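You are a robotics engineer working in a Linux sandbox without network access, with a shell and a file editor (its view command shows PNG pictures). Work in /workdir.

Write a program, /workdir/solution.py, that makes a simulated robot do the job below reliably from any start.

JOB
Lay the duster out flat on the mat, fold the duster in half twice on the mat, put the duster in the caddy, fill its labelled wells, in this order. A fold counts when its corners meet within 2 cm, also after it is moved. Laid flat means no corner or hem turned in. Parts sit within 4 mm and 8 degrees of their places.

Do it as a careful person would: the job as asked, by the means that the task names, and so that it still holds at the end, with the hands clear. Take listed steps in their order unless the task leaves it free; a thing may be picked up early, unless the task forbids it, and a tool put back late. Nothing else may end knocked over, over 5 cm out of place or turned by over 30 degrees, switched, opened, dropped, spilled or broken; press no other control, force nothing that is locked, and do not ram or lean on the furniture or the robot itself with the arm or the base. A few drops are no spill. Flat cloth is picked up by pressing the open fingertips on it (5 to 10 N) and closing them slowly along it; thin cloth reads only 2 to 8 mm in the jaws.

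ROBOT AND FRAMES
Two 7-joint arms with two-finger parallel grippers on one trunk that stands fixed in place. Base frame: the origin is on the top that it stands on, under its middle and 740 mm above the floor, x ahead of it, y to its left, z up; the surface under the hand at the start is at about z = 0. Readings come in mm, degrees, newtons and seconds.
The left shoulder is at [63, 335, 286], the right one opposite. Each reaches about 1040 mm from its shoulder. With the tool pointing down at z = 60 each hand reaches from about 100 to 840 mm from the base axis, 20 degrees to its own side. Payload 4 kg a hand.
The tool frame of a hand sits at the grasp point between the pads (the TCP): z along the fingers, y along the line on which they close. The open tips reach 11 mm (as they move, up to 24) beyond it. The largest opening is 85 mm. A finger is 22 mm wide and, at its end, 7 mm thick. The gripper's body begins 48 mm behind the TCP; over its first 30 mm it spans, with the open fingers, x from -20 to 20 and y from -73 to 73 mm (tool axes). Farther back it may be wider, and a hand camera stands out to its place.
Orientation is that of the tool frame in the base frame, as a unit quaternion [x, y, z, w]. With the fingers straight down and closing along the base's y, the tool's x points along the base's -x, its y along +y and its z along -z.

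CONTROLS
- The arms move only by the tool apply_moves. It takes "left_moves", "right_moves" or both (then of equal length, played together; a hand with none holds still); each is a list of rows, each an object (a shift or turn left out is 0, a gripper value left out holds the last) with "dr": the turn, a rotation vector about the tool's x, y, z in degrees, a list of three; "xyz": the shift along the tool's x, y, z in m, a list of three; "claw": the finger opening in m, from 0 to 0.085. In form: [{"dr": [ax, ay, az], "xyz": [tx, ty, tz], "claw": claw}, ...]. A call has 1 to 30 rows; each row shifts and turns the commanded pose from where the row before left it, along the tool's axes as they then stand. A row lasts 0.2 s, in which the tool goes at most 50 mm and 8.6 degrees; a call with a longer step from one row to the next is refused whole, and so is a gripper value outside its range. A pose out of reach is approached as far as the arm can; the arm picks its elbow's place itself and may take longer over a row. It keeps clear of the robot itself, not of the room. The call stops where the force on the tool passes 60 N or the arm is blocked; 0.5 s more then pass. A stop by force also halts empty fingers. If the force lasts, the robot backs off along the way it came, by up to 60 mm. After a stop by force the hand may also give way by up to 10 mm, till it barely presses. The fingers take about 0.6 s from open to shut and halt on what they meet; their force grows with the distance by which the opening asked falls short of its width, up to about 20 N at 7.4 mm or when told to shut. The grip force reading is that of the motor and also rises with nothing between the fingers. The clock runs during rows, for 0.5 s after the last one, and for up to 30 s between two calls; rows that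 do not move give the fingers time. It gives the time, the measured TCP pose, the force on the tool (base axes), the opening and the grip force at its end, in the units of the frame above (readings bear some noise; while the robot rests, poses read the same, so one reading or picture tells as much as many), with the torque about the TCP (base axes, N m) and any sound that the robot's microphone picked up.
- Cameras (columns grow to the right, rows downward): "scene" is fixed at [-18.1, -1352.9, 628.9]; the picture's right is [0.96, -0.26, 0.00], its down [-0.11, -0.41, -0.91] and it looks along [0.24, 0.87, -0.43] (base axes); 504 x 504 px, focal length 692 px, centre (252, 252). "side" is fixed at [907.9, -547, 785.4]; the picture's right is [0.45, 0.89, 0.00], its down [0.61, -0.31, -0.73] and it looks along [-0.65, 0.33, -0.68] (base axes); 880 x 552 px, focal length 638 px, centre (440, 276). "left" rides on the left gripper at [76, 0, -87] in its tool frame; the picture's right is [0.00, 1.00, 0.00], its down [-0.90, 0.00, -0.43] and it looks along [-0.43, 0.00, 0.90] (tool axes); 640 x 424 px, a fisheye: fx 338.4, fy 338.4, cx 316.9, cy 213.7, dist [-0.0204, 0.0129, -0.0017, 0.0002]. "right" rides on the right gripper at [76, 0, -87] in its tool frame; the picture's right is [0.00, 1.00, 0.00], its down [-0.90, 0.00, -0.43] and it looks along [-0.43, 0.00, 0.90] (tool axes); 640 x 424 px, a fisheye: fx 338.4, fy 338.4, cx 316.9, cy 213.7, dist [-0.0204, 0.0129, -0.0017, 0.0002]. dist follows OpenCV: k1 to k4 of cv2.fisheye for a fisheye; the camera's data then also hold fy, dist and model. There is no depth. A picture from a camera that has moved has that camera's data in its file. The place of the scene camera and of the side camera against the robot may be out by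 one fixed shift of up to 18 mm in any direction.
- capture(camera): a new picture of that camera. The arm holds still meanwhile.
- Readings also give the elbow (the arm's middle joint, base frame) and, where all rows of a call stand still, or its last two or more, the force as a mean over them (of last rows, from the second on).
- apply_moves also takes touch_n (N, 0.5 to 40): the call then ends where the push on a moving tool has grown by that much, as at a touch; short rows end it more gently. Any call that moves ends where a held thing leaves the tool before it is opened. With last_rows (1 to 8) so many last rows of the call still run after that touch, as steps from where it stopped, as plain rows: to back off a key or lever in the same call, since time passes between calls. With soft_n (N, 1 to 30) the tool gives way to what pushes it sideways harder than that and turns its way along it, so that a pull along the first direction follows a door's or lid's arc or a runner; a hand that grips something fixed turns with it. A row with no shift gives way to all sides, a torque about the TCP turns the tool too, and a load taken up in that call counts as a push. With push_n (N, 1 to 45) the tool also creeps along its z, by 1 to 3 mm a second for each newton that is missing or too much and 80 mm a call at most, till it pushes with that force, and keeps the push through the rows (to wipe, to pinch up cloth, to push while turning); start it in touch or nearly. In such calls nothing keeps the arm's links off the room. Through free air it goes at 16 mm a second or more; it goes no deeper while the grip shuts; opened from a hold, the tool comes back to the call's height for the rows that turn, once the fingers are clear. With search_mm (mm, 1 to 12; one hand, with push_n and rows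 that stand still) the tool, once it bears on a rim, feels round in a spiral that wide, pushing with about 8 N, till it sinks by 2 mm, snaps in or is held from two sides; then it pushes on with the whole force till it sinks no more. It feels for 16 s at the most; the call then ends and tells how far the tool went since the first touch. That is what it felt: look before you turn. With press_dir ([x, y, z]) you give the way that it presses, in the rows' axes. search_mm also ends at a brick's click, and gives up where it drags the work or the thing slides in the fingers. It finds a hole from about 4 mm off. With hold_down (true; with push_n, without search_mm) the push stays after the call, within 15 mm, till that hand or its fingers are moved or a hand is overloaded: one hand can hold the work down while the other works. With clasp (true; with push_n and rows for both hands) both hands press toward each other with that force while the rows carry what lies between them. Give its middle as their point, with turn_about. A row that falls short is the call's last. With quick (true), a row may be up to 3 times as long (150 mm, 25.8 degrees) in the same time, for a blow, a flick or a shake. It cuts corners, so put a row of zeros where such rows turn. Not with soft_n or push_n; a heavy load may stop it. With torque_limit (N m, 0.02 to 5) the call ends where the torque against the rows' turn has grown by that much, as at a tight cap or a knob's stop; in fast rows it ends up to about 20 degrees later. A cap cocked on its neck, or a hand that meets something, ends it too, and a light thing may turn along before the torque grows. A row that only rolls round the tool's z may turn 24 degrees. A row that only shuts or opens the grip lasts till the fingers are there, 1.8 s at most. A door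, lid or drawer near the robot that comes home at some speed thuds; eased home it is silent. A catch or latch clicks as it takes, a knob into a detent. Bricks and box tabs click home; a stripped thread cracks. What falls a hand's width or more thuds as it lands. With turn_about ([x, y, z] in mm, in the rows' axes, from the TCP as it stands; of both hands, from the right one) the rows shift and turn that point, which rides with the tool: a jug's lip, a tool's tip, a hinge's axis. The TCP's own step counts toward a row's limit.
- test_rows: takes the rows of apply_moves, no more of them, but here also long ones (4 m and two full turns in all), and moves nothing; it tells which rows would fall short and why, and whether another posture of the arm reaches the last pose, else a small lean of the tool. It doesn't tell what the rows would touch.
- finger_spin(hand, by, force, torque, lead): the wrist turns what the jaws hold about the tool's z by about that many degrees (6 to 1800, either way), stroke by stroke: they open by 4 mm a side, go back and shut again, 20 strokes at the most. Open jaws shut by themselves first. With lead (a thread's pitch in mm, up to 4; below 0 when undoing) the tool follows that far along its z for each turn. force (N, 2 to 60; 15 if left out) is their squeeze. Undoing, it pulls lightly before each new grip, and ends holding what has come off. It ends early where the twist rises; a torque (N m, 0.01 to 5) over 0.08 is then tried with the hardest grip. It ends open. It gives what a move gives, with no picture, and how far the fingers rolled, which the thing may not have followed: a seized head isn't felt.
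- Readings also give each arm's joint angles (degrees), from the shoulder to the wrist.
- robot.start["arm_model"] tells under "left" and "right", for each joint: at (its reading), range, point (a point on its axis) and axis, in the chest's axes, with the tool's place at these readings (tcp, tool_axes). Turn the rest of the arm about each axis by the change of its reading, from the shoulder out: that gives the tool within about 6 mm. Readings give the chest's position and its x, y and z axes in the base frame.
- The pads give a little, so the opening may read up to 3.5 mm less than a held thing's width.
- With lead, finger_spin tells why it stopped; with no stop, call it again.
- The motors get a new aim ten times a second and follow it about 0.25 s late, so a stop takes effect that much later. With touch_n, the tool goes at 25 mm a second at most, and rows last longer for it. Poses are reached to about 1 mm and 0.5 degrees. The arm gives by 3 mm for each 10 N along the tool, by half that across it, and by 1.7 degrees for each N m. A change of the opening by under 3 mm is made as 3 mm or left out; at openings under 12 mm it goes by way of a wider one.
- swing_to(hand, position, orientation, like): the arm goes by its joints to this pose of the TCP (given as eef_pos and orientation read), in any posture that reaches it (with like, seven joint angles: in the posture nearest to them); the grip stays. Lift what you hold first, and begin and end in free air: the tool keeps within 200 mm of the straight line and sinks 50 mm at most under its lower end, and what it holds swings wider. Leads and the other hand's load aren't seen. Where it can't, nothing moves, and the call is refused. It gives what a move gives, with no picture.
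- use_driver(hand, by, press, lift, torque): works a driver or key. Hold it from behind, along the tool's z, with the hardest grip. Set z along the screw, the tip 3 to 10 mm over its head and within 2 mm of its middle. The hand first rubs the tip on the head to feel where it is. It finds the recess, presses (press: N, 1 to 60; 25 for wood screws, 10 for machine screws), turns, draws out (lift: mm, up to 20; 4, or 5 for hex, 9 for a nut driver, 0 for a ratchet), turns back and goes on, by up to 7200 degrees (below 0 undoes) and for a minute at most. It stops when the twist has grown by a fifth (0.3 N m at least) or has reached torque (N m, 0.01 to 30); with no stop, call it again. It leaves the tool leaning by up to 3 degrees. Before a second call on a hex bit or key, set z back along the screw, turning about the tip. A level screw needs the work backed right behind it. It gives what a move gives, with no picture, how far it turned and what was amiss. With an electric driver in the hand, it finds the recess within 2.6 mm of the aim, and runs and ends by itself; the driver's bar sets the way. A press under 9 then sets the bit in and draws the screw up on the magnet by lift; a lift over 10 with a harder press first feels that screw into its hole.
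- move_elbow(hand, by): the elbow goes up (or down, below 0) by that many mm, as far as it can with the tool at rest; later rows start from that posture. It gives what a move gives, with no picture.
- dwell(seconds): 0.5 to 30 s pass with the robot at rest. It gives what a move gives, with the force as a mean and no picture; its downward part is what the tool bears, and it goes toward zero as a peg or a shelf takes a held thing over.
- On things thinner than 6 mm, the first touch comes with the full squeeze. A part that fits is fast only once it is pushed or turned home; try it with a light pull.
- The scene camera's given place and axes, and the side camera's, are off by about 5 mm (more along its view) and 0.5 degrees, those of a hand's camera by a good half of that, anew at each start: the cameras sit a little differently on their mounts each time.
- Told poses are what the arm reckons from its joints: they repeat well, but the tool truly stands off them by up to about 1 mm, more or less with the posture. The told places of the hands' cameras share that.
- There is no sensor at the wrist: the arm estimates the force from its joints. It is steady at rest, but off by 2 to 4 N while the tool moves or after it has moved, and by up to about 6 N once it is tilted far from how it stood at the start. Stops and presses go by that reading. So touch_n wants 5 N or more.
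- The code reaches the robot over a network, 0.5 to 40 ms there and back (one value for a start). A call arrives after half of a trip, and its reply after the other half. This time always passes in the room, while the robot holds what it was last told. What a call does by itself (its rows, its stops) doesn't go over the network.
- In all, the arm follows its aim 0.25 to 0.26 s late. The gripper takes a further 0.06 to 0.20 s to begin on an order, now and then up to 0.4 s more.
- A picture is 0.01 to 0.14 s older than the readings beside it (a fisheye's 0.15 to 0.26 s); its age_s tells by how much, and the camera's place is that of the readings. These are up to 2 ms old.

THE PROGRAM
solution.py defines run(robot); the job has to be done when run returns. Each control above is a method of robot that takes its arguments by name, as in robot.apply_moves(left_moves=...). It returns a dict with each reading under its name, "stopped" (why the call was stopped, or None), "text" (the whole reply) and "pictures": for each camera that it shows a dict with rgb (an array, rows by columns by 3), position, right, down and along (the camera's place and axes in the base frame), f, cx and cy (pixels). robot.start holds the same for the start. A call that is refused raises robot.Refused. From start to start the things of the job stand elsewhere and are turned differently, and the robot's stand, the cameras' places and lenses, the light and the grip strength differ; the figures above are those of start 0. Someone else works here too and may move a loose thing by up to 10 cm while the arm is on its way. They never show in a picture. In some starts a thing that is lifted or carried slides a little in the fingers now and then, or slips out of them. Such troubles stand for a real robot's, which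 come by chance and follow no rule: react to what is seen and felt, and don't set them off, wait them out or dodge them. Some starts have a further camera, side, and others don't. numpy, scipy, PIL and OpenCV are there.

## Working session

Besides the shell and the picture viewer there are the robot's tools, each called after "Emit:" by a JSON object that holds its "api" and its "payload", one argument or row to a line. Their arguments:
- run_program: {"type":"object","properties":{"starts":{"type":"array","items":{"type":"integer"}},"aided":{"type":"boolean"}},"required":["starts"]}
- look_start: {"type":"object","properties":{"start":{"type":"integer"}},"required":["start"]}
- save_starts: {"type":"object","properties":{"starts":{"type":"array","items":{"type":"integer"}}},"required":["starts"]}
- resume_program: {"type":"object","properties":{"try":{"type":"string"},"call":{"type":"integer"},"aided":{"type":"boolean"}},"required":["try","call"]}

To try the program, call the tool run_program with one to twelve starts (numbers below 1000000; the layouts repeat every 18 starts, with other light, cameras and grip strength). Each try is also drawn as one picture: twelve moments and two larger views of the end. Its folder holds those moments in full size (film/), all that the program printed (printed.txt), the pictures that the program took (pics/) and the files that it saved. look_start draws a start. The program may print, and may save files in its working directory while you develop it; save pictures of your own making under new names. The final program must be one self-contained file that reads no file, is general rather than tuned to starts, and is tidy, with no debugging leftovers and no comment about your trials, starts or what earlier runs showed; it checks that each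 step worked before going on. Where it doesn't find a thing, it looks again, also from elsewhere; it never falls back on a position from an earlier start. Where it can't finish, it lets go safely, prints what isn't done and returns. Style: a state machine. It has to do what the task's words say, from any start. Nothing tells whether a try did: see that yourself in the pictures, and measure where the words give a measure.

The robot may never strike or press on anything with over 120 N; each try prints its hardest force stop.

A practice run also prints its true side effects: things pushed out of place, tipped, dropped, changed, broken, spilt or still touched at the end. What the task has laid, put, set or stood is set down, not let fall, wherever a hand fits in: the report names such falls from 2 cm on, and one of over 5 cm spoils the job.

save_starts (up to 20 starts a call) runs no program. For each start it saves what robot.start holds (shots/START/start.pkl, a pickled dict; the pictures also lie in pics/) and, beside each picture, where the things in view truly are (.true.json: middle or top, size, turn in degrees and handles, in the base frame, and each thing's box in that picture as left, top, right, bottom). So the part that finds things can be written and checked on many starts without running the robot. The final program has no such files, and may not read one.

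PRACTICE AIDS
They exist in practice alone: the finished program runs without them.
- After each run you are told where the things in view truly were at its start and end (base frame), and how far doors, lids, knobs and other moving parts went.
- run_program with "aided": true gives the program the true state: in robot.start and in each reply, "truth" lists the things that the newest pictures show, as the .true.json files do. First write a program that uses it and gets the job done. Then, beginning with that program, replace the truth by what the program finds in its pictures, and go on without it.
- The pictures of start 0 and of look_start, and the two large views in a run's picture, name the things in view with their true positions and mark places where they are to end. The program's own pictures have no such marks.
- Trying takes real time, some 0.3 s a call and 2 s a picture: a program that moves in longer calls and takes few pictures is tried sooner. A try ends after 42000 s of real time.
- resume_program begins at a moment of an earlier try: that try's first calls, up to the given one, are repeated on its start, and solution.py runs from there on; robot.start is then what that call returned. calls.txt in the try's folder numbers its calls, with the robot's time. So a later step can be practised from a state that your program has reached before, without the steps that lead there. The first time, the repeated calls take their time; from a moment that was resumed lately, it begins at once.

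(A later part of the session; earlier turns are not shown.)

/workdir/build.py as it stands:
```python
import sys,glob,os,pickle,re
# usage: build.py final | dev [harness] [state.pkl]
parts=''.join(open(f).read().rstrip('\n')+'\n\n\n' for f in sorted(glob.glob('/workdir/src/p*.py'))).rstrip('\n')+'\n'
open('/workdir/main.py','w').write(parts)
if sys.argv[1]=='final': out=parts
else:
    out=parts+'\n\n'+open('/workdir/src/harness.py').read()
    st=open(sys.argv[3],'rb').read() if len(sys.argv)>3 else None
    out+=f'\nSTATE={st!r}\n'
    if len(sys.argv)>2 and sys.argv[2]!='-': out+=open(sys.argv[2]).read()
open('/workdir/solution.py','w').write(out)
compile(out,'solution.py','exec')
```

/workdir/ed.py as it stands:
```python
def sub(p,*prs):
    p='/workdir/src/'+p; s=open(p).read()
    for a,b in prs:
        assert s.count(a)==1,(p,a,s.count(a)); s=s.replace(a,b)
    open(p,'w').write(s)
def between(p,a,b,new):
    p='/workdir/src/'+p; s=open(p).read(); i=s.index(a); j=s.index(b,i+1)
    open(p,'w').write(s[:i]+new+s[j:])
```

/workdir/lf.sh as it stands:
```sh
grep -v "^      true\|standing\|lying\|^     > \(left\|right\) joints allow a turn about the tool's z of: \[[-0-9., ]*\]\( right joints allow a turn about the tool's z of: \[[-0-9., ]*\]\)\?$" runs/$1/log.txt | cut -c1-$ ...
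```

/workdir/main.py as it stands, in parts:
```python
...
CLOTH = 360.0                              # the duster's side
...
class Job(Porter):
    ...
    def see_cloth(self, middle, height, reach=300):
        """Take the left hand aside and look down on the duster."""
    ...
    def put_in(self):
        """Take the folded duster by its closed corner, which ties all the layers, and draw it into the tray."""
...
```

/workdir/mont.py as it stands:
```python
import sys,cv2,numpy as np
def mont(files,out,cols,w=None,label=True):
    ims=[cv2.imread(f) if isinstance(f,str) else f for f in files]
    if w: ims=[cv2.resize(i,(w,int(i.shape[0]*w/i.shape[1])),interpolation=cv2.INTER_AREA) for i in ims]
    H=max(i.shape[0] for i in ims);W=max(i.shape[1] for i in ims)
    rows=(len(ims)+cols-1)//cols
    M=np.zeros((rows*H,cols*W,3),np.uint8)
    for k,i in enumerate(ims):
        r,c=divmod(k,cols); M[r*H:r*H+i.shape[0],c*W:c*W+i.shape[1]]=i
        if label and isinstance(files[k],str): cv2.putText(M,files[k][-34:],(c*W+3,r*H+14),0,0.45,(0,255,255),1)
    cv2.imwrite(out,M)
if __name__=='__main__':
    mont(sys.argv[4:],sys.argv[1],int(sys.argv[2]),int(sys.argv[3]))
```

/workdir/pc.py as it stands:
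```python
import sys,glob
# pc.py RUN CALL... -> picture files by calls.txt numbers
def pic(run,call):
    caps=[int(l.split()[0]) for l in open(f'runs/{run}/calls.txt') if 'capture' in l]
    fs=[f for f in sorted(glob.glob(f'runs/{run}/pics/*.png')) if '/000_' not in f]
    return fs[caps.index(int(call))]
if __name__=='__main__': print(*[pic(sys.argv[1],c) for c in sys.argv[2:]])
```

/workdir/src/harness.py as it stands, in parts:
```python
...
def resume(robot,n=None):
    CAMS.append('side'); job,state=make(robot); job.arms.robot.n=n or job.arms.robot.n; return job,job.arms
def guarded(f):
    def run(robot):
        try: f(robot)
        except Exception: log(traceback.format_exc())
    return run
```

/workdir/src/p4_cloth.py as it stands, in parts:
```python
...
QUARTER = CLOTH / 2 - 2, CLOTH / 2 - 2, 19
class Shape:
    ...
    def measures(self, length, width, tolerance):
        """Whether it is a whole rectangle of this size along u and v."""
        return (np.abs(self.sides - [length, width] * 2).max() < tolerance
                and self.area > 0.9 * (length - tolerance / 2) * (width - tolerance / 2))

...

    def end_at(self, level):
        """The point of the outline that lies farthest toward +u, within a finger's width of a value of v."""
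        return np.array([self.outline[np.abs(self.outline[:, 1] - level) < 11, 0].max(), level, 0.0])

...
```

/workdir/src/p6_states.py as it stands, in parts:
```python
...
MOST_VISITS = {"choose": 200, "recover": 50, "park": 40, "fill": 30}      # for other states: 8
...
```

```bash
cd /workdir; ls runs/203_start169 runs/203_start175 | grep "state.*fold\|state.*put"; sed -n 126,156p runs/202_start169/calls.txt | tr '\n' ';'; echo; awk '$1>60 && $1<260 {printf "%s:%s:%s ",$1,$2,substr($4,1,2)}' runs/202_start175/calls.txt; cat > x22.py <<'E'
def x(robot):
    job,arms=resume(robot,154)
    job.see_cloth([105,135],300)
run=guarded(x)
E
python build.py dev x22.py $(ls runs/203_start169/state*fold_twice.pkl | head -1)
```

```text
state_095_fold_once.pkl
state_112_fold_twice.pkl
state_132_put_in.pkl
state_087_fold_once.pkl
state_105_fold_twice.pkl
state_125_put_in.pkl
126 254.7 s apply_moves;127 256.6 s apply_moves;128 261.1 s apply_moves;129 262.4 s apply_moves;130 263.3 s apply_moves;131 266.4 s apply_moves;132 266.4 s capture;133 268.7 s swing_to;134 273.1 s apply_moves;135 275.0 s apply_moves;136 278.3 s apply_moves;137 280.6 s apply_moves;138 280.6 s capture;139 284.0 s apply_moves;140 285.5 s apply_moves;141 287.6 s apply_moves;142 291.4 s apply_moves;143 291.4 s capture;144 295.6 s apply_moves;145 295.6 s capture;146 296.8 s apply_moves;147 299.3 s apply_moves;148 301.2 s apply_moves;149 302.1 s apply_moves;150 303.5 s apply_moves;151 305.0 s apply_moves;152 306.8 s apply_moves;153 309.9 s apply_moves;154 309.9 s capture;155 310.9 s apply_moves;156 311.6 s apply_moves;
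61:111.4:ap 62:113.1:ap 63:114.5:ap 64:116.9:ap 65:116.9:ca 66:118.8:ap 67:122.6:ap 68:126.3:ap 69:130.6:ap 70:132.2:ap 71:136.5:ap 72:140.5:ap 73:143.2:ap 74:144.6:ap 75:145.7:ap 76:148.6:ap 77:148.6:ca 78:152.4:ap 79:155.3:ap 80:157.8:ap 81:160.0:ap 82:160.0:ca 83:163.5:ap 84:166.2:ap 85:168.9:ap 86:171.8:ap 87:171.8:ca 88:175.2:ap 89:177.6:ap 90:180.3:ap 91:183.2:ap 92:183.2:ca 93:186.3:ap 94:187.7:ap 95:187.7:ca 96:188.7:ap 97:189.8:ap 98:207.7:ap 99:209.0:ap 100:210.4:ap 101:210.4:ca 102:211.8:ap 103:213.1:ap 104:214.7:ap 105:217.0:ap 106:217.0:ca 107:221.6:ap 108:221.6:ca 109:224.7:ap 110:224.7:ca 111:231.3:ap 112:231.3:ca 113:233.2:ap 114:233.2:ca 115:236.4:sw 116:240.4:ap 117:243.9:ap 118:247.0:ap 119:249.3:ap 120:249.3:ca 121:253.4:ap 122:256.6:ap 123:259.2:ap 124:262.1:ap 125:262.2:ca 126:265.2:ap 127:266.6:ap 128:266.6:ca 129:267.6:ap 130:268.7:ap 131:272.8:ap 132:274.2:ap 133:275.5:ap 134:275.5:ca 135:276.9:ap 136:278.2:ap 137:279.8:ap 138:282.3:ap 139:282.3:ca 140:286.8:ap 141:286.9:ca 142:290.0:ap 143:290.0:ca 144:296.7:ap 145:296.7:ca 146:298.6:ap 147:298.6:ca 148:301.9:sw 149:305.4:ap 150:308.9:ap 151:311.7:ap 152:313.8:ap 153:313.9:ca 154:318.3:ap 155:320.6:ap 156:323.1:ap 157:325.3:ap 158:325.3:ca 159:328.3:ap 160:329.6:ap 161:329.7:ca 162:330.6:ap 163:331.7:ap 164:336.1:ap 165:337.4:ap 166:338.8:ap 167:338.8:ca 168:340.3:ap 169:341.6:ap 170:343.9:ap 171:346.3:ap 172:346.3:ca 173:350.9:ap 174:350.9:ca 175:354.1:ap 176:354.2:ca 177:360.8:ap 178:360.8:ca 179:362.7:ap 180:362.8:ca 181:366.4:ap 182:370.2:ap 183:372.1:ap 184:374.4:ap 185:374.4:ca 186:378.4:ap 187:380.8:ap 188:383.8:ap 189:386.7:ap 190:386.8:ca 191:389.9:ap 192:391.4:ap 193:391.4:ca 194:392.4:ap 195:393.3:ap 196:402.4:ap 197:403.8:ap 198:405.1:ap 199:406.9:ap 200:409.2:ap 201:409.2:ca 202:413.8:ap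 203:413.8:ca 204:417.0:ap 205:417.0:ca 206:424.1:ap 207:424.1:ca 208:426.1:ap 209:426.2:ca 210:429.7:sw 211:434.2:ap 212:436.7:ap 213:439.1:ap 214:441.3:ap 215:441.3:ca 216:444.7:ap 217:447.0:ap 218:449.7:ap 219:452.6:ap 220:452.7:ca 221:455.8:ap 222:457.1:ap 223:457.2:ca 224:458.1:ap 225:459.1:ap 226:463.0:ap 227:464.3:ap 228:465.5:ap 229:467.4:ap 230:469.7:ap 231:469.7:ca 232:474.3:ap 233:474.3:ca 234:477.4:ap 235:477.5:ca 236:483.9:ap 237:483.9:ca 238:489.3:ap 239:489.3:ca 240:491.2:ap 241:491.2:ca 242:493.7:sw 243:495.6:ap 244:495.6:ca 245:499.4:sw 246:503.0:ap 247:505.5:ap 248:508.3:ap 249:511.2:ap 250:511.2:ca 251:515.0:ap 252:516.3:ap 253:516.3:ca 254:517.3:ap 255:518.4:ap 256:531.3:ap 257:533.4:ap 258:534.8:ap 259:536.5:ap 
```

Emit:
{"api": "resume_program", "payload": {
  "try": "202_start169",
  "call": 154,
  "aided": true
}}

```text
start 169: the program ran to its end; ended at 311 s after 2 calls; force stops 0; side effects: none; picture: runs/204_start169/film.png
truly, at the start (base frame, mm): duster middle [437.0, -494.0, 17.0], its own corners [[291.0, -505.0, 12.0], [434.0, -647.0, 5.0], [551.0, -537.0, 5.0], [423.0, -349.0, 5.0]], 35% lying open; mat top [110.0, -103.0, 2.0], turned 45.0 degrees; caddy top [435.0, -493.0, 4.0], turned 44.0 degrees; caddy middle [463.0, -466.0, 13.0], turned -46.0 degrees; tool oil dropper middle [218.0, -432.0, 54.0], turned 139.0 degrees; polish tin middle [372.0, -196.0, 24.0], turned -146.0 degrees; grease stick middle [393.0, -261.0, 40.0], turned 37.0 degrees; round brush middle [272.0, -324.0, 53.0], turned -59.0 degrees; deep twenty-four socket middle [584.0, -682.0, 33.0], turned -57.0 degrees; spark plug socket middle [641.0, -624.0, 32.0], turned -66.0 degrees; short thirty-two socket middle [524.0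, -744.0, 19.0], turned 151.0 degrees; tall socket extension middle [638.0, -740.0, 63.0], turned -75.0 degrees; drive adaptor middle [705.0, -565.0, 20.0], turned -58.0 degrees; deep twenty-seven socket middle [698.0, -679.0, 33.0], turned -60.0 degrees; deep eighteen socket middle [576.0, -797.0, 33.0], turned 165.0 degrees; short twenty-four socket middle [756.0, -619.0, 19.0], turned 175.0 degrees
truly, at the end (base frame, mm): duster middle [268.0, -35.0, 10.0], its own corners [[150.0, -37.0, 5.0], [155.0, -34.0, 6.0], [159.0, -28.0, 7.0], [161.0, -36.0, 3.0]], 25% lying open; mat top [110.0, -103.0, 2.0], turned 45.0 degrees; caddy top [435.0, -493.0, 4.0], turned 44.0 degrees; caddy middle [463.0, -466.0, 13.0], turned -46.0 degrees; tool oil dropper middle [593.0, -144.0, 54.0], turned 17.0 degrees; polish tin middle [716.0, -328.0, 23.0], turned -144.0 degrees; grease stick middle [698.0, -246.0, 40.0], turned 37.0 degrees; round brush middle [647.0, -196.0, 53.0], turned -75.0 degrees
```

```bash
cd /workdir; sh lf.sh 204_start169; python - <<'E'
from PIL import Image
a=Image.open('runs/202_start169/pics/187_right.png').crop((140,0,420,240)).resize((840,720),Image.LANCZOS)
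b=Image.open('runs/202_start169/pics/193_right.png').crop((430,90,630,290)).resize((720,720),Image.LANCZOS)
c=Image.new('RGB',(1560,720)); c.paste(a,(0,0)); c.paste(b,(840,0)); c.save('a.png')
E
for r in runs/19[0-2]_start* runs/203_*; do awk '/^== fold_twice/{f=1} f&&/   cloth \[/{print FILENAME, $0; f=0}' $r/log.txt; done | cut -c1-170
```

```text
#155 t=310.8 ap l [-68.7 266.9 299.4] F=[-1.6  2.4 -0.1] gap=85.2 J=[ 29  -3 -15 111  -1  72   1] 
#155 t=310.8 ap r [105.   78.4 197.9] F=[ 0.6 -0.4  0.6] gap=85.2 J=[ 49  -4  -1 135   1  36  -6] 
      own [[-18, 75, 5], [-17, 81, 6], [-18, 88, 7], [-11, 83, 3]] D 13/13 open 0.25 top 46.0
#156 capture right own [[-18, 75, 5], [-17, 81, 6], [-18, 88, 7], [-11, 83, 3]] D 13/13 open 0.25 top 46.0
   cloth [[-16, 76], [160, 71], [135, 258], [-15, 255]] sides [176.7 188.7 149.6 178.6] area 0.237 blunt [14.2 15.6 17.  26.9]
runs/190_start133/log.txt    cloth [[-11, 60], [172, 49], [169, 237], [-9, 237]] sides [183.3 188.3 177.6 177.1] area 0.258 blunt [15.6 12.7 19.8 24. ]
runs/190_start138/log.txt    cloth [[-13, 59], [166, 46], [165, 236], [-18, 234]] sides [179.5 189.8 182.6 175.2] area 0.258 blunt [18.4 14.1 15.6 14.1]
runs/190_start146/log.txt    cloth [[-9, 62], [173, 47], [171, 237], [-8, 237]] sides [182.  189.5 179.3 175.7] area 0.256 blunt [17.  14.1 17.  19.8]
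runs/190_start147/log.txt    cloth [[-10, 57], [171, 47], [168, 235], [-11, 235]] sides [180.8 188.6 179.8 178.1] area 0.256 blunt [15.6 14.1 18.4 17. ]
runs/190_start151/log.txt    cloth [[-13, 58], [172, 46], [169, 234], [-8, 231]] sides [185.4 188.  176.8 172.3] area 0.259 blunt [18.4 14.1 16.3 32.5]
runs/192_start155/log.txt    cloth [[-10, 62], [172, 52], [166, 240], [-17, 232]] sides [182.8 188.9 183.6 169.9] area 0.254 blunt [17.  14.1 18.4 14.1]
runs/192_start156/log.txt    cloth [[-7, 48], [178, 42], [172, 230], [-8, 226]] sides [185.5 188.5 180.1 177.4] area 0.258 blunt [17.  12.7 15.6 19.8]
runs/192_start157/log.txt    cloth [[-10, 60], [172, 48], [169, 237], [-12, 238]] sides [182.  188.8 180.9 177.5] area 0.256 blunt [14.1 14.1 17.  15.6]
runs/192_start158/log.txt    cloth [[-8, 50], [176, 40], [172, 229], [-5, 227]] sides [184.3 188.6 177.6 176.4] area 0.256 blunt [15.6 14.1 15.6 21.9]
runs/192_start159/log.txt    cloth [[-9, 55], [175, 46], [170, 234], [-9, 233]] sides [183.7 187.9 179.1 177.9] area 0.258 blunt [15.6 12.7 17.  22.6]
runs/192_start160/log.txt    cloth [[-8, 52], [175, 43], [169, 231], [-8, 226]] sides [183.2 188.9 177.  174.1] area 0.255 blunt [15.6 12.7 15.6 24. ]
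runs/192_start161/log.txt    cloth [[-12, 64], [168, 44], [171, 233], [-12, 236]] sides [181.3 188.6 183.2 172.6] area 0.257 blunt [20.5 14.1 18.4 18.4]
runs/192_start162/log.txt    cloth [[-12, 57], [171, 47], [167, 235], [-14, 234]] sides [182.7 188.4 181.5 176.1] area 0.258 blunt [15.6 14.1 17.  19.8]
runs/192_start163/log.txt    cloth [[-8, 56], [175, 46], [171, 234], [-9, 233]] sides [183.2 188.4 180.6 176.5] area 0.257 blunt [15.6 14.1 14.8 18.4]
runs/192_start164/log.txt    cloth [[-7, 63], [172, 48], [176, 237], [-8, 244]] sides [179.8 189.6 184.4 181.1] area 0.252 blunt [15.6 14.1 17.  13.5]
runs/192_start166/log.txt    cloth [[-9, 55], [172, 42], [171, 230], [-10, 233]] sides [181.9 188.3 181.  177.8] area 0.249 blunt [14.1 12.7 14.1 12.7]
runs/203_start169/log.txt    cloth [[-6, 53], [178, 46], [169, 235], [-14, 225]] sides [184.1 188.8 183.1 172.9] area 0.255 blunt [19.8 14.1 16.3 17. ]
runs/203_start175/log.txt    cloth [[-10, 60], [170, 49], [166, 237], [-14, 238]] sides [180.3 188.9 180.2 178.4] area 0.256 blunt [15.6 14.1 17.  17. ]
```

View /workdir/a.png

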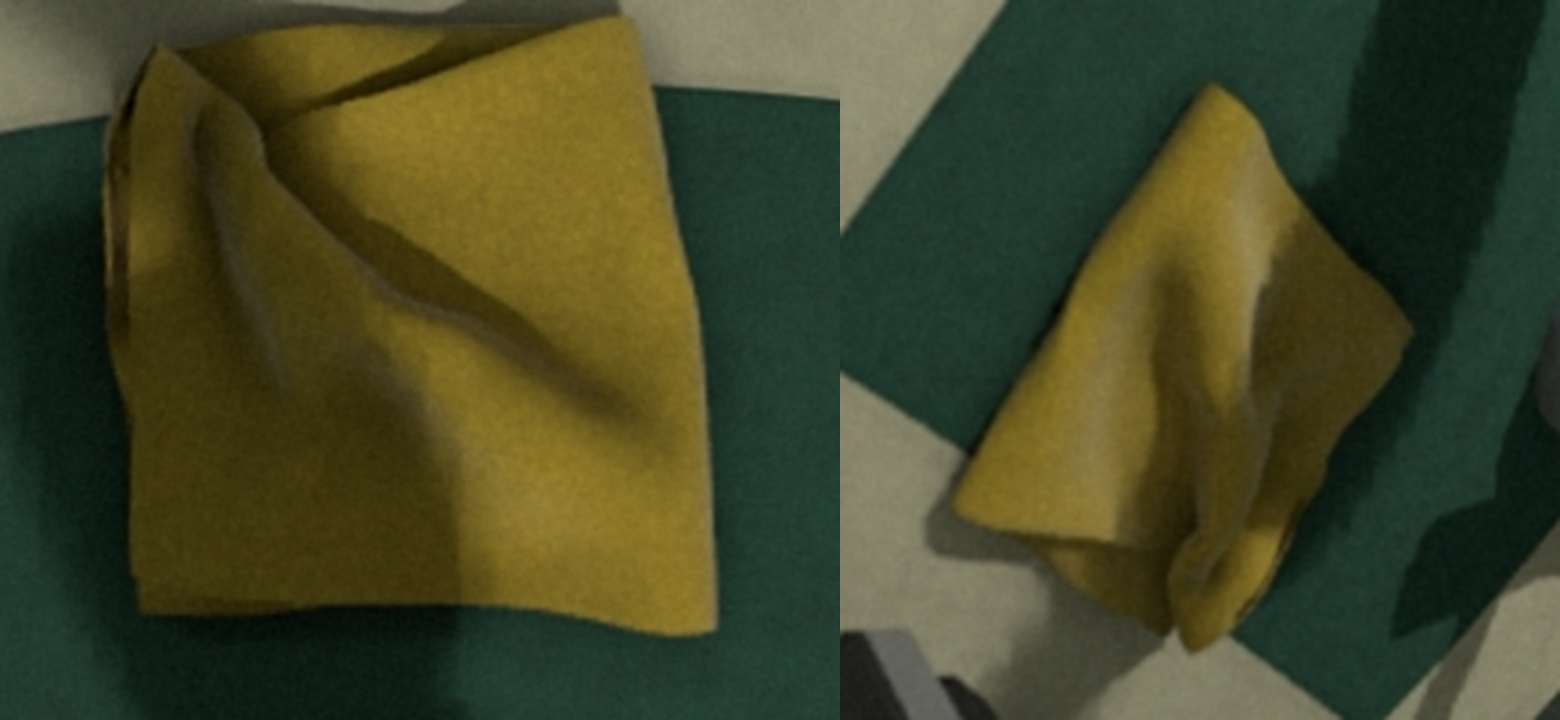

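```bash
cd /workdir; grep -n "QUARTER\b" src/*.py; cat > x22.py <<'E'
def x(robot):
    job,arms=resume(robot,154)
    job.see_cloth([105,135],300)
    job.lead=45.
    job.put_in()
run=guarded(x)
E
python build.py dev x22.py $(ls runs/203_start169/state*fold_twice.pkl | head -1)
```

```text
src/p4_cloth.py:6:QUARTER = CLOTH / 2 - 2, CLOTH / 2 - 2, 19
src/p6_states.py:187:        if self.stage >= HALVED and self.shape.measures(*QUARTER):
src/p6_states.py:498:        if not self.shape.measures(*QUARTER):
src/p6_states.py:526:        if self.overhang() > OVERHANG or not self.shape.measures(*QUARTER):
```

Emit:
{"api": "resume_program", "payload": {
  "try": "204_start169",
  "call": 154,
  "aided": true
}}

```text
start 169: the program ran to its end; ended at 336 s after 14 calls; force stops 0; side effects: none; picture: runs/205_start169/film.png
truly, at the start (base frame, mm): duster middle [437.0, -494.0, 17.0], its own corners [[291.0, -505.0, 12.0], [434.0, -647.0, 5.0], [551.0, -537.0, 5.0], [423.0, -349.0, 5.0]], 35% lying open; mat top [110.0, -103.0, 2.0], turned 45.0 degrees; caddy top [435.0, -493.0, 4.0], turned 44.0 degrees; caddy middle [463.0, -466.0, 13.0], turned -46.0 degrees; tool oil dropper middle [218.0, -432.0, 54.0], turned 139.0 degrees; polish tin middle [372.0, -196.0, 24.0], turned -146.0 degrees; grease stick middle [393.0, -261.0, 40.0], turned 37.0 degrees; round brush middle [272.0, -324.0, 53.0], turned -59.0 degrees; deep twenty-four socket middle [584.0, -682.0, 33.0], turned -57.0 degrees; spark plug socket middle [641.0, -624.0, 32.0], turned -66.0 degrees; short thirty-two socket middle [524.0, -744.0, 19.0], turned 151.0 degrees; tall socket extension middle [638.0, -740.0, 63.0], turned -75.0 degrees; drive adaptor middle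 [705.0, -565.0, 20.0], turned -58.0 degrees; deep twenty-seven socket middle [698.0, -679.0, 33.0], turned -60.0 degrees; deep eighteen socket middle [576.0, -797.0, 33.0], turned 165.0 degrees; short twenty-four socket middle [756.0, -619.0, 19.0], turned 175.0 degrees
truly, at the end (base frame, mm): duster middle [439.0, -498.0, 10.0], its own corners [[456.0, -378.0, 7.0], [459.0, -383.0, 8.0], [463.0, -386.0, 9.0], [454.0, -388.0, 5.0]], 25% lying open; mat top [110.0, -103.0, 2.0], turned 45.0 degrees; caddy top [435.0, -493.0, 4.0], turned 44.0 degrees; caddy middle [463.0, -466.0, 13.0], turned -46.0 degrees; tool oil dropper middle [593.0, -144.0, 54.0], turned 17.0 degrees; polish tin middle [716.0, -328.0, 23.0], turned -144.0 degrees; grease stick middle [698.0, -246.0, 40.0], turned 37.0 degrees; round brush middle [647.0, -196.0, 53.0], turned -75.0 degrees; deep twenty-four socket middle [584.0, -682.0, 33.0], turned -57.0 degrees; spark plug socket middle [641.0, -624.0, 32.0], turned -66.0 degrees; short thirty-two socket middle [524.0, -744.0, 19.0], turned 151.0 degrees; drive adaptor middle [705.0, -565.0, 20.0], turned -58.0 degrees; tall socket extension middle [638.0, -740.0, 63.0], turned -75.0 degrees; deep eighteen socket middle [576.0, -797.0, 33.0], turned 165.0 degrees; deep twenty-seven socket middle [698.0, -679.0, 33.0], turned -60.0 degrees; short twenty-four socket middle [756.0, -619.0, 19.0], turned 175.0 degrees
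```

```bash
cd /workdir; sh lf.sh 205_start169 150; python mont.py a.png 3 640 $(ls runs/205_start169/pics/*.png | tail -1) $(python pc.py 202_start169 132 122 2>/dev/null || python pc.py 202_start169 132)
```

```text
#155 t=310.8 ap l [-69.9 266.7 299.4] F=[-1.1  2.4 -0.3] gap=85.2 J=[ 29  -3 -15 111  -1  72   1] 
#155 t=310.8 ap r [105.4  78.3 198.2] F=[ 0.6 -0.4  0.6] gap=85.2 J=[ 49  -4  -1 135   1  36  -6] 
      own [[-18, 75, 5], [-17, 81, 6], [-18, 88, 7], [-11, 83, 3]] D 13/13 open 0.25 top 46.0
#156 capture right own [[-18, 75, 5], [-17, 81, 6], [-18, 88, 7], [-11, 83, 3]] D 13/13 open 0.25 top 46.0
   cloth [[-17, 77], [160, 71], [134, 258], [-15, 255]] sides [177.  188.9 149.5 178.2] area 0.236 blunt [13.5 13.5 18.4 24.1]
== put_in after call 156 rt=1 cpu=1
#157 t=313.4 ap r [418.2  29.6 199. ] F=[-0.   0.3  1.7] gap=85.2 J=[ 15  13  39 118 -27  50  86] 
#158 capture right own [[-18, 75, 5], [-17, 81, 6], [-18, 88, 7], [-11, 83, 3]] D 13/13 open 0.25 top 46.0
#159 t=316.6 ap r [132.2 236.5  34.6] F=[0.7 0.  0.6] gap=52.4 J=[ 49  42  20 107 -37  43  50] 
#160 t=319.9 ap r [106.5 232.6  29.9] F=[2.1 0.3 7.8] gap=7.6 J=[ 52  42  19 108 -38  41  48] 
      own [[-17, 66, 5], [-16, 73, 6], [-18, 79, 7], [-11, 76, 3]] D 13/13 open 0.23 top 42.0
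#161 t=322.4 ap r [261.8 138.7  61.6] F=[ 0.2 -0.4  0.2] gap=3.6 J=[ 25  34  24 123 -50  42  54] 
      own [[61, 119, 5], [66, 122, 6], [70, 128, 7], [72, 120, 3]] D 13/13 open 0.23 top 61.0
#162 t=325.3 ap r [442.6  65.   87. ] F=[ 0.1 -0.3  0.2] gap=3.6 J=[ 10  33  40 122 -62  44  33] 
      own [[269, 160, 3], [274, 160, 4], [280, 163, 5], [279, 155, 1]] D 12/12 open 0.22 top 86.0
#163 t=328.6 ap r [ 575.7 -113.3   45.1] F=[ 0.4 -1.   0.5] gap=3.6 J=[-20  46  40 108 -62  54  47] 
      own [[440, 49, 7], [445, 49, 8], [450, 50, 9], [445, 42, 5]] D 11/11 open 0.23 top 44.0
#164 t=330.0 ap r [ 575.7 -112.7   45.9] F=[ 0.6 -1.3  0.6] gap=25.6 J=[-20  46  40 108 -62  54  47] 
      own [[439, 50, 7], [445, 49, 8], [450, 50, 9], [445, 42, 5]] D 11/11 open 0.24 top 43.0
#165 t=330.9 ap r [ 574.8 -127.8  126. ] F=[-0.5 -0.8  1. ] gap=25.6 J=[-18  38  46 105 -52  62  39] 
      own [[439, 50, 7], [445, 49, 8], [450, 49, 9], [445, 42, 5]] D 11/11 open 0.25 top 39.0
#166 t=334.0 ap l [-69.2 266.4 300.7] F=[-0.   2.4 -1.2] gap=85.2 J=[ 29  -4 -15 111  -1  72   1] 
#166 t=334.0 ap r [507.2 -70.6 228.1] F=[ 1.1 -1.6  0.4] gap=85.2 J=[-11  17  33 105 -25  62 101] 
#167 capture right own [[439, 50, 7], [445, 49, 8], [450, 49, 9], [445, 42, 5]] D 11/11 open 0.25 top 39.0
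#168 t=336.2 sw r [507.4 -70.9 228.3] F=[ 0.3 -0.3  0.9] gap=85.2 J=[-37  16   0 104 -15  59  90] 
   cloth [[410, -131], [592, -136], [620, 12], [440, 51]] sides [182.4 151.  183.7 184.5] area 0.242 blunt [14.4 17.2 22.  17.2]
!! TROUBLE the duster does not lie folded in the tray
Traceback (most recent call last):
  File "solution.py", line 2120, in run
    try: f(robot)
         ~^^^^^^^
  File "solution.py", line 2129, in x
    job.put_in()
    ~~~~~~~~~~^^
  File "solution.py", line 2098, in w
    try: return f()
                ~^^
  File "solution.py", line 2005, in put_in
    raise Trouble("the duster does not lie folded in the tray")
<run_path>.Trouble: the duster does not lie folded in the tray
```

View /workdir/a.png

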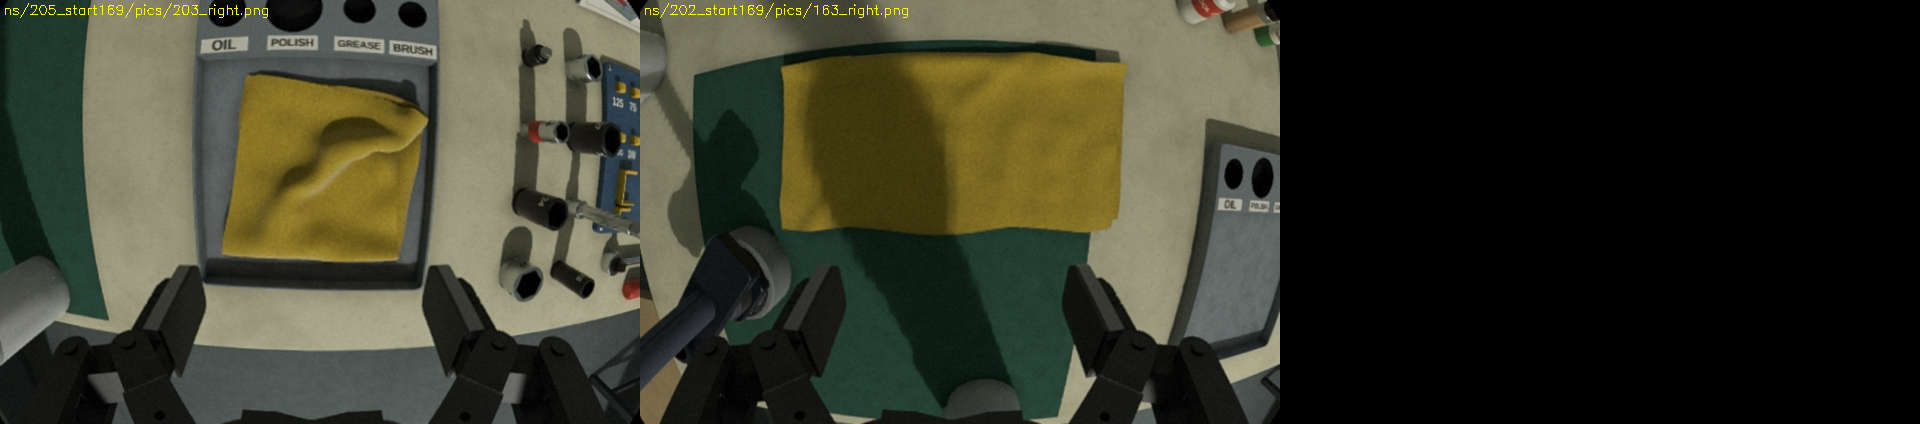

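```bash
cd /workdir; cat > e63.py <<'E'
from ed import *
sub('p4_cloth.py',
("""QUARTER = CLOTH / 2 - 2, CLOTH / 2 - 2, 19
""",""),
("""    def end_at(self, level):
""",'''    def lies_quartered(self):
        """Whether it has the size of the duster folded twice; a ridge may shorten one side."""
        shortest, *others = np.sort(self.sides) - (CLOTH / 2 - 2)
        return shortest > -40 and np.abs(others).max() < 19 and self.area > 0.2 * CLOTH ** 2

    def end_at(self, level):
'''))
s=open('src/p6_states.py').read().replace('measures(*QUARTER)','lies_quartered()'); open('src/p6_states.py','w').write(s)
E
python e63.py; grep -n "self.push\|self.aim" src/*.py; cat > x22.py <<'E'
def x(robot):
    global STOP,NOREC
    STOP='fold_twice'; NOREC=False
    job,arms=resume(robot,220)
    job.see_cloth([90,45],480)
    MOST_VISITS['fold_once']=3
    job.run('fold_once')
run=guarded(x)
E
python build.py dev x22.py runs/203_start175/state_087_fold_once.pkl;  python mont.py a.png 3 640 $(python pc.py 202_start175 92 95 101 125 128 134 158 167 220)
```

```text
src/p5_job.py:22:        self.aim = 0.0              # how far beside the duster's middle line to pinch it
src/p5_job.py:23:        self.push = 5.5             # how hard to press for that
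src/p6_states.py:384:        middle, rot = sum(ends) / 2 + [0, self.aim, 0], down(heading)
src/p6_states.py:399:        self.pinch_pleats(over_ends(6), 36, self.push)
src/p6_states.py:401:            self.push = np.clip(self.push + (1 if min(map(arms.gap, HANDS)) <= PLEAT[0] else -0.5), 5, 9)
src/p6_states.py:406:            self.aim = np.clip(self.aim + skew / 3, -2.5, 2.5)
```

View /workdir/a.png

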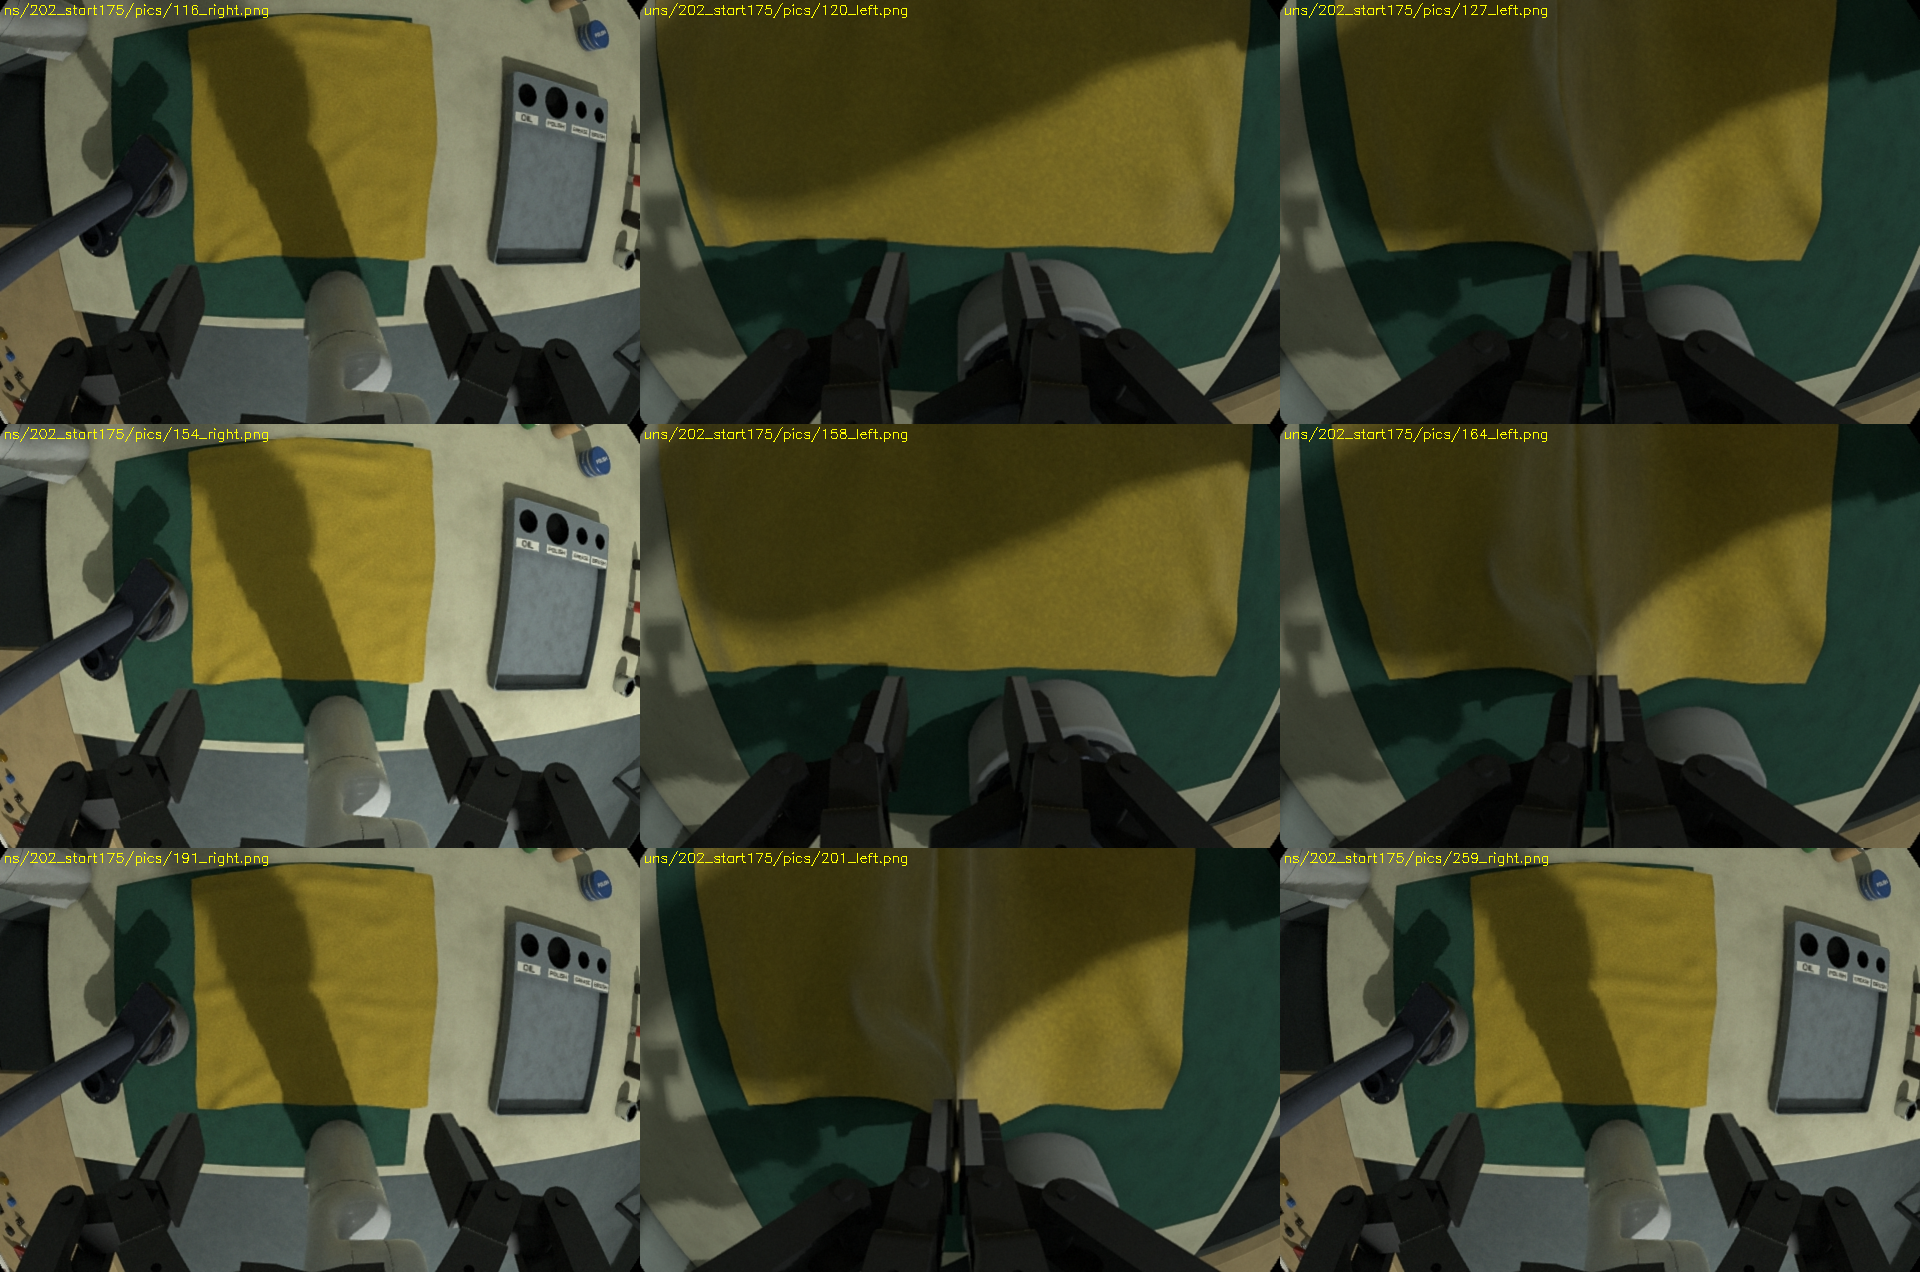

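Emit:
{"api": "resume_program", "payload": {
  "try": "202_start175",
  "call": 220,
  "aided": true
}}

```text
start 175: the program ran to its end; ended at 490 s after 23 calls; force stops 0; side effects: none; picture: runs/206_start175/film.png
truly, at the start (base frame, mm): duster middle [440.0, -480.0, 17.0], its own corners [[293.0, -486.0, 12.0], [431.0, -633.0, 5.0], [552.0, -527.0, 5.0], [430.0, -335.0, 5.0]], 35% lying open; mat top [110.0, -103.0, 2.0], turned 45.0 degrees; caddy top [438.0, -479.0, 4.0], turned 42.0 degrees; caddy middle [467.0, -453.0, 13.0], turned -48.0 degrees; tool oil dropper middle [213.0, -437.0, 54.0], turned 8.0 degrees; polish tin middle [357.0, -204.0, 24.0], turned -16.0 degrees; grease stick middle [252.0, -367.0, 40.0], turned -11.0 degrees; round brush middle [354.0, -316.0, 53.0], turned -47.0 degrees; spark plug socket middle [641.0, -623.0, 32.0], turned -66.0 degrees; deep twenty-four socket middle [585.0, -682.0, 33.0], turned -57.0 degrees; drive adaptor middle [705.0, -565.0, 20.0], turned -58.0 degrees; short thirty-two socket middle [524.0, -744.0, 19.0], turned 151.0 degrees; tall socket extension middle [639.0, -740.0, 63.0], turned -75.0 degrees; deep twenty-seven socket middle [699.0, -679.0, 33.0], turned -60.0 degrees
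truly, at the end (base frame, mm): duster middle [266.0, -70.0, 4.0], its own corners [[71.0, 2.0, 4.0], [324.0, -255.0, 1.0], [336.0, -254.0, 1.0], [84.0, 4.0, 3.0]], 52% lying open; mat top [110.0, -103.0, 2.0], turned 45.0 degrees; caddy top [437.0, -478.0, 4.0], turned 42.0 degrees; caddy middle [466.0, -452.0, 13.0], turned -48.0 degrees; tool oil dropper middle [598.0, -144.0, 54.0], turned 24.0 degrees; polish tin middle [717.0, -331.0, 23.0], turned -18.0 degrees; grease stick middle [649.0, -196.0, 40.0], turned 93.0 degrees; round brush middle [699.0, -247.0, 53.0], turned -47.0 degrees
The job is done.
```

```bash
cd /workdir; sh lf.sh 206_start175 150 | awk '/^== fold_once/{f=1} /^== (recover|align)/{f=0} f' | head -90
```

```text
== fold_once after call 222 rt=802 cpu=1
#223 t=456.8 ap l [-52.  105.3 189.8] F=[-0.1  0.4 -0.8] gap=35.5 J=[ 50  15 -30 116   9  52 -40] 
#223 t=456.8 ap r [232.6  46.5 169.2] F=[1.1 0.1 0.5] gap=35.5 J=[ 10   7 -12 129   2  45 -68] 
#224 t=458.1 ap l [-66.5  46.5  83.9] F=[ 0.1 -0.6 -1.2] gap=35.5 J=[ 66  29 -24 121  20  33 -60] 
#224 t=458.1 ap r [231.4  48.4  83. ] F=[0.5 0.1 0.3] gap=35.5 J=[ 14  20  -9 137   8  23 -74] 
#225 capture left own [[-99, -132, 3], [260, -130, 1], [263, 225, 1], [-96, 223, 6]] D 508/508 open 1.0 top 9.0
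   cloth_tip [ -97.4 -136.6    4. ]
   cloth_tip [-93.9 232.    4. ]
#226 t=459.1 ap l [-66.4  46.5  84.1] F=[ 0.4 -0.6 -1.3] gap=35.5 J=[ 66  29 -24 121  20  33 -60] 
#226 t=459.1 ap r [231.4  48.3  83.2] F=[0.6 0.1 0.4] gap=35.5 J=[ 14  20  -9 137   8  23 -74] 
#227 t=460.2 ap l [-66.8  46.2  28.1] F=[-0.4 -0.1 -1.2] gap=35.5 J=[ 72  36 -17 123  26  23 -65] 
#227 t=460.2 ap r [233.2  47.7  29.3] F=[ 1.5 -0.2  0.9] gap=35.5 J=[ 18  31  -4 140  11  10 -77] 
#228 t=466.0 ap l [-66.3  45.1  27.7] F=[-0.4 -0.4  6. ] gap=2.4 J=[ 72  37 -16 123  26  24 -65] 
#228 t=466.0 ap r [233.1  48.3  27.3] F=[ 1.1 -1.3  4.3] gap=1.9 J=[ 18  31  -4 140  11  10 -76] 
      own [[-101, -114, 3], [261, -112, 1], [265, 209, 1], [-96, 205, 6]] D 488/488 open 0.92 top 21.0
#229 t=467.3 ap l [-67.2  46.   28.2] F=[ 1.3 -0.6  0.4] gap=2.4 J=[ 73  36 -16 123  26  24 -65] 
#229 t=467.3 ap r [233.1  48.   29. ] F=[ 2.  -0.1  0. ] gap=1.9 J=[ 18  31  -4 140  11  10 -76] 
      own [[-102, -113, 3], [260, -114, 1], [265, 209, 1], [-96, 205, 5]] D 488/488 open 0.92 top 22.0
#230 t=468.6 ap l [-46.   47.   84.8] F=[-1.2 -0.5 -1.3] gap=2.4 J=[ 65  30 -23 118  20  35 -57] 
#230 t=468.6 ap r [251.1  47.4  85.1] F=[ 1.7  0.7 -0.3] gap=1.9 J=[ 10  20  -9 135   8  24 -70] 
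      own [[-85, -88, 3], [276, -94, 1], [282, 189, 1], [-78, 181, 6]] D 459/459 open 0.79 top 74.0
#231 capture left own [[-85, -88, 3], [276, -94, 1], [282, 189, 1], [-78, 181, 6]] D 459/459 open 0.79 top 74.0
   cloth_tip [-81.8 -90.6   4. ]
   cloth_tip [-76.9 188.4   4. ]
#232 t=471.2 ap l [-43.3  46.5 218.8] F=[ 0.5  1.3 -1.1] gap=2.4 J=[ 58  17 -30 106  10  59 -47] 
#232 t=471.2 ap r [253.9  47.1 218.9] F=[ 0.9 -0.1  0.3] gap=1.9 J=[  6   2 -12 122   1  56 -62] 
      own [[-82, 31, 33], [277, 41, 30], [284, 51, 31], [-61, 47, 32]] D 367/367 open 0.09 top 208.0
#233 t=473.2 ap l [-46.3 -22.8 218.7] F=[ 0.6 -0.3 -0.6] gap=2.4 J=[ 68  23 -30  99  12  62 -57] 
#233 t=473.2 ap r [251.3 -21.8 218.8] F=[ 1.2 -0.8 -0.4] gap=1.9 J=[  1  -6  -7 130  -1  56 -53] 
      own [[-85, -40, 33], [275, -30, 30], [282, -19, 31], [-62, -27, 32]] D 368/368 open 0.09 top 208.0
#234 t=477.7 ap l [-63.8 208.6  36.8] F=[ 1.   0.1 -1. ] gap=2.4 J=[ 47  31 -14 136  28  16 -41] 
#234 t=477.7 ap r [232.1 208.5  35.4] F=[ 1.3 -0.9  0.9] gap=1.9 J=[ 24  39  -9 111  11  31 -85] 
      own [[-102, 47, 4], [260, 45, 2], [267, 54, 1], [-94, 57, 3]] D 368/368 open 0.51 top 26.0
#235 t=479.1 ap l [-64.  208.7  36.8] F=[-0.6  0.6 -1.6] gap=36.5 J=[ 47  31 -14 136  28  16 -41] 
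#235 t=479.1 ap r [232.1 208.5  35.6] F=[ 1.3 -0.6  0.6] gap=36.0 J=[ 24  39  -9 111  11  31 -85] 
      own [[-102, 47, 4], [259, 44, 1], [267, 53, 1], [-94, 57, 3]] D 368/368 open 0.52 top 18.0
#236 t=480.0 ap l [-63.6 209.1 126.8] F=[ 1.   0.4 -1.1] gap=36.5 J=[ 32  17 -31 130  16  36 -29] 
#236 t=480.0 ap r [231.9 207.8 125.6] F=[1.4 0.4 0.3] gap=36.0 J=[ 22  28 -11 107   8  45 -82] 
#237 t=483.1 ap l [-70.6 269.5 299.8] F=[ 0.8  0.2 -2.7] gap=84.8 J=[ 15  -3 -28 111  -2  72   3] 
#237 t=483.1 ap r [ 89.4  81.2 227.8] F=[ 2.   0.1 -0.3] gap=85.1 J=[ 22  -7 -28 130  -3  43  -4] 
#238 capture right own [[-102, 47, 4], [259, 44, 1], [267, 53, 1], [-94, 57, 3]] D 368/368 open 0.52 top 18.0
#239 t=485.2 sw l [-70.6 269.5 299.6] F=[-0.2  0.5 -1. ] gap=84.8 J=[ 43  -4  -2 112   0  72   0] 
#240 t=487.5 sw r [ 89.7  81.4 227.7] F=[ 1.4 -0.6 -0.2] gap=85.1 J=[ 53  -7  -1 131   3  43 -11] 
   cloth [[-100, 48], [257, 44], [276, 221], [-94, 223]] sides [357.4 178.  370.  175.5] area 0.491 blunt [14.1 26.9 12.7 13.4]
```

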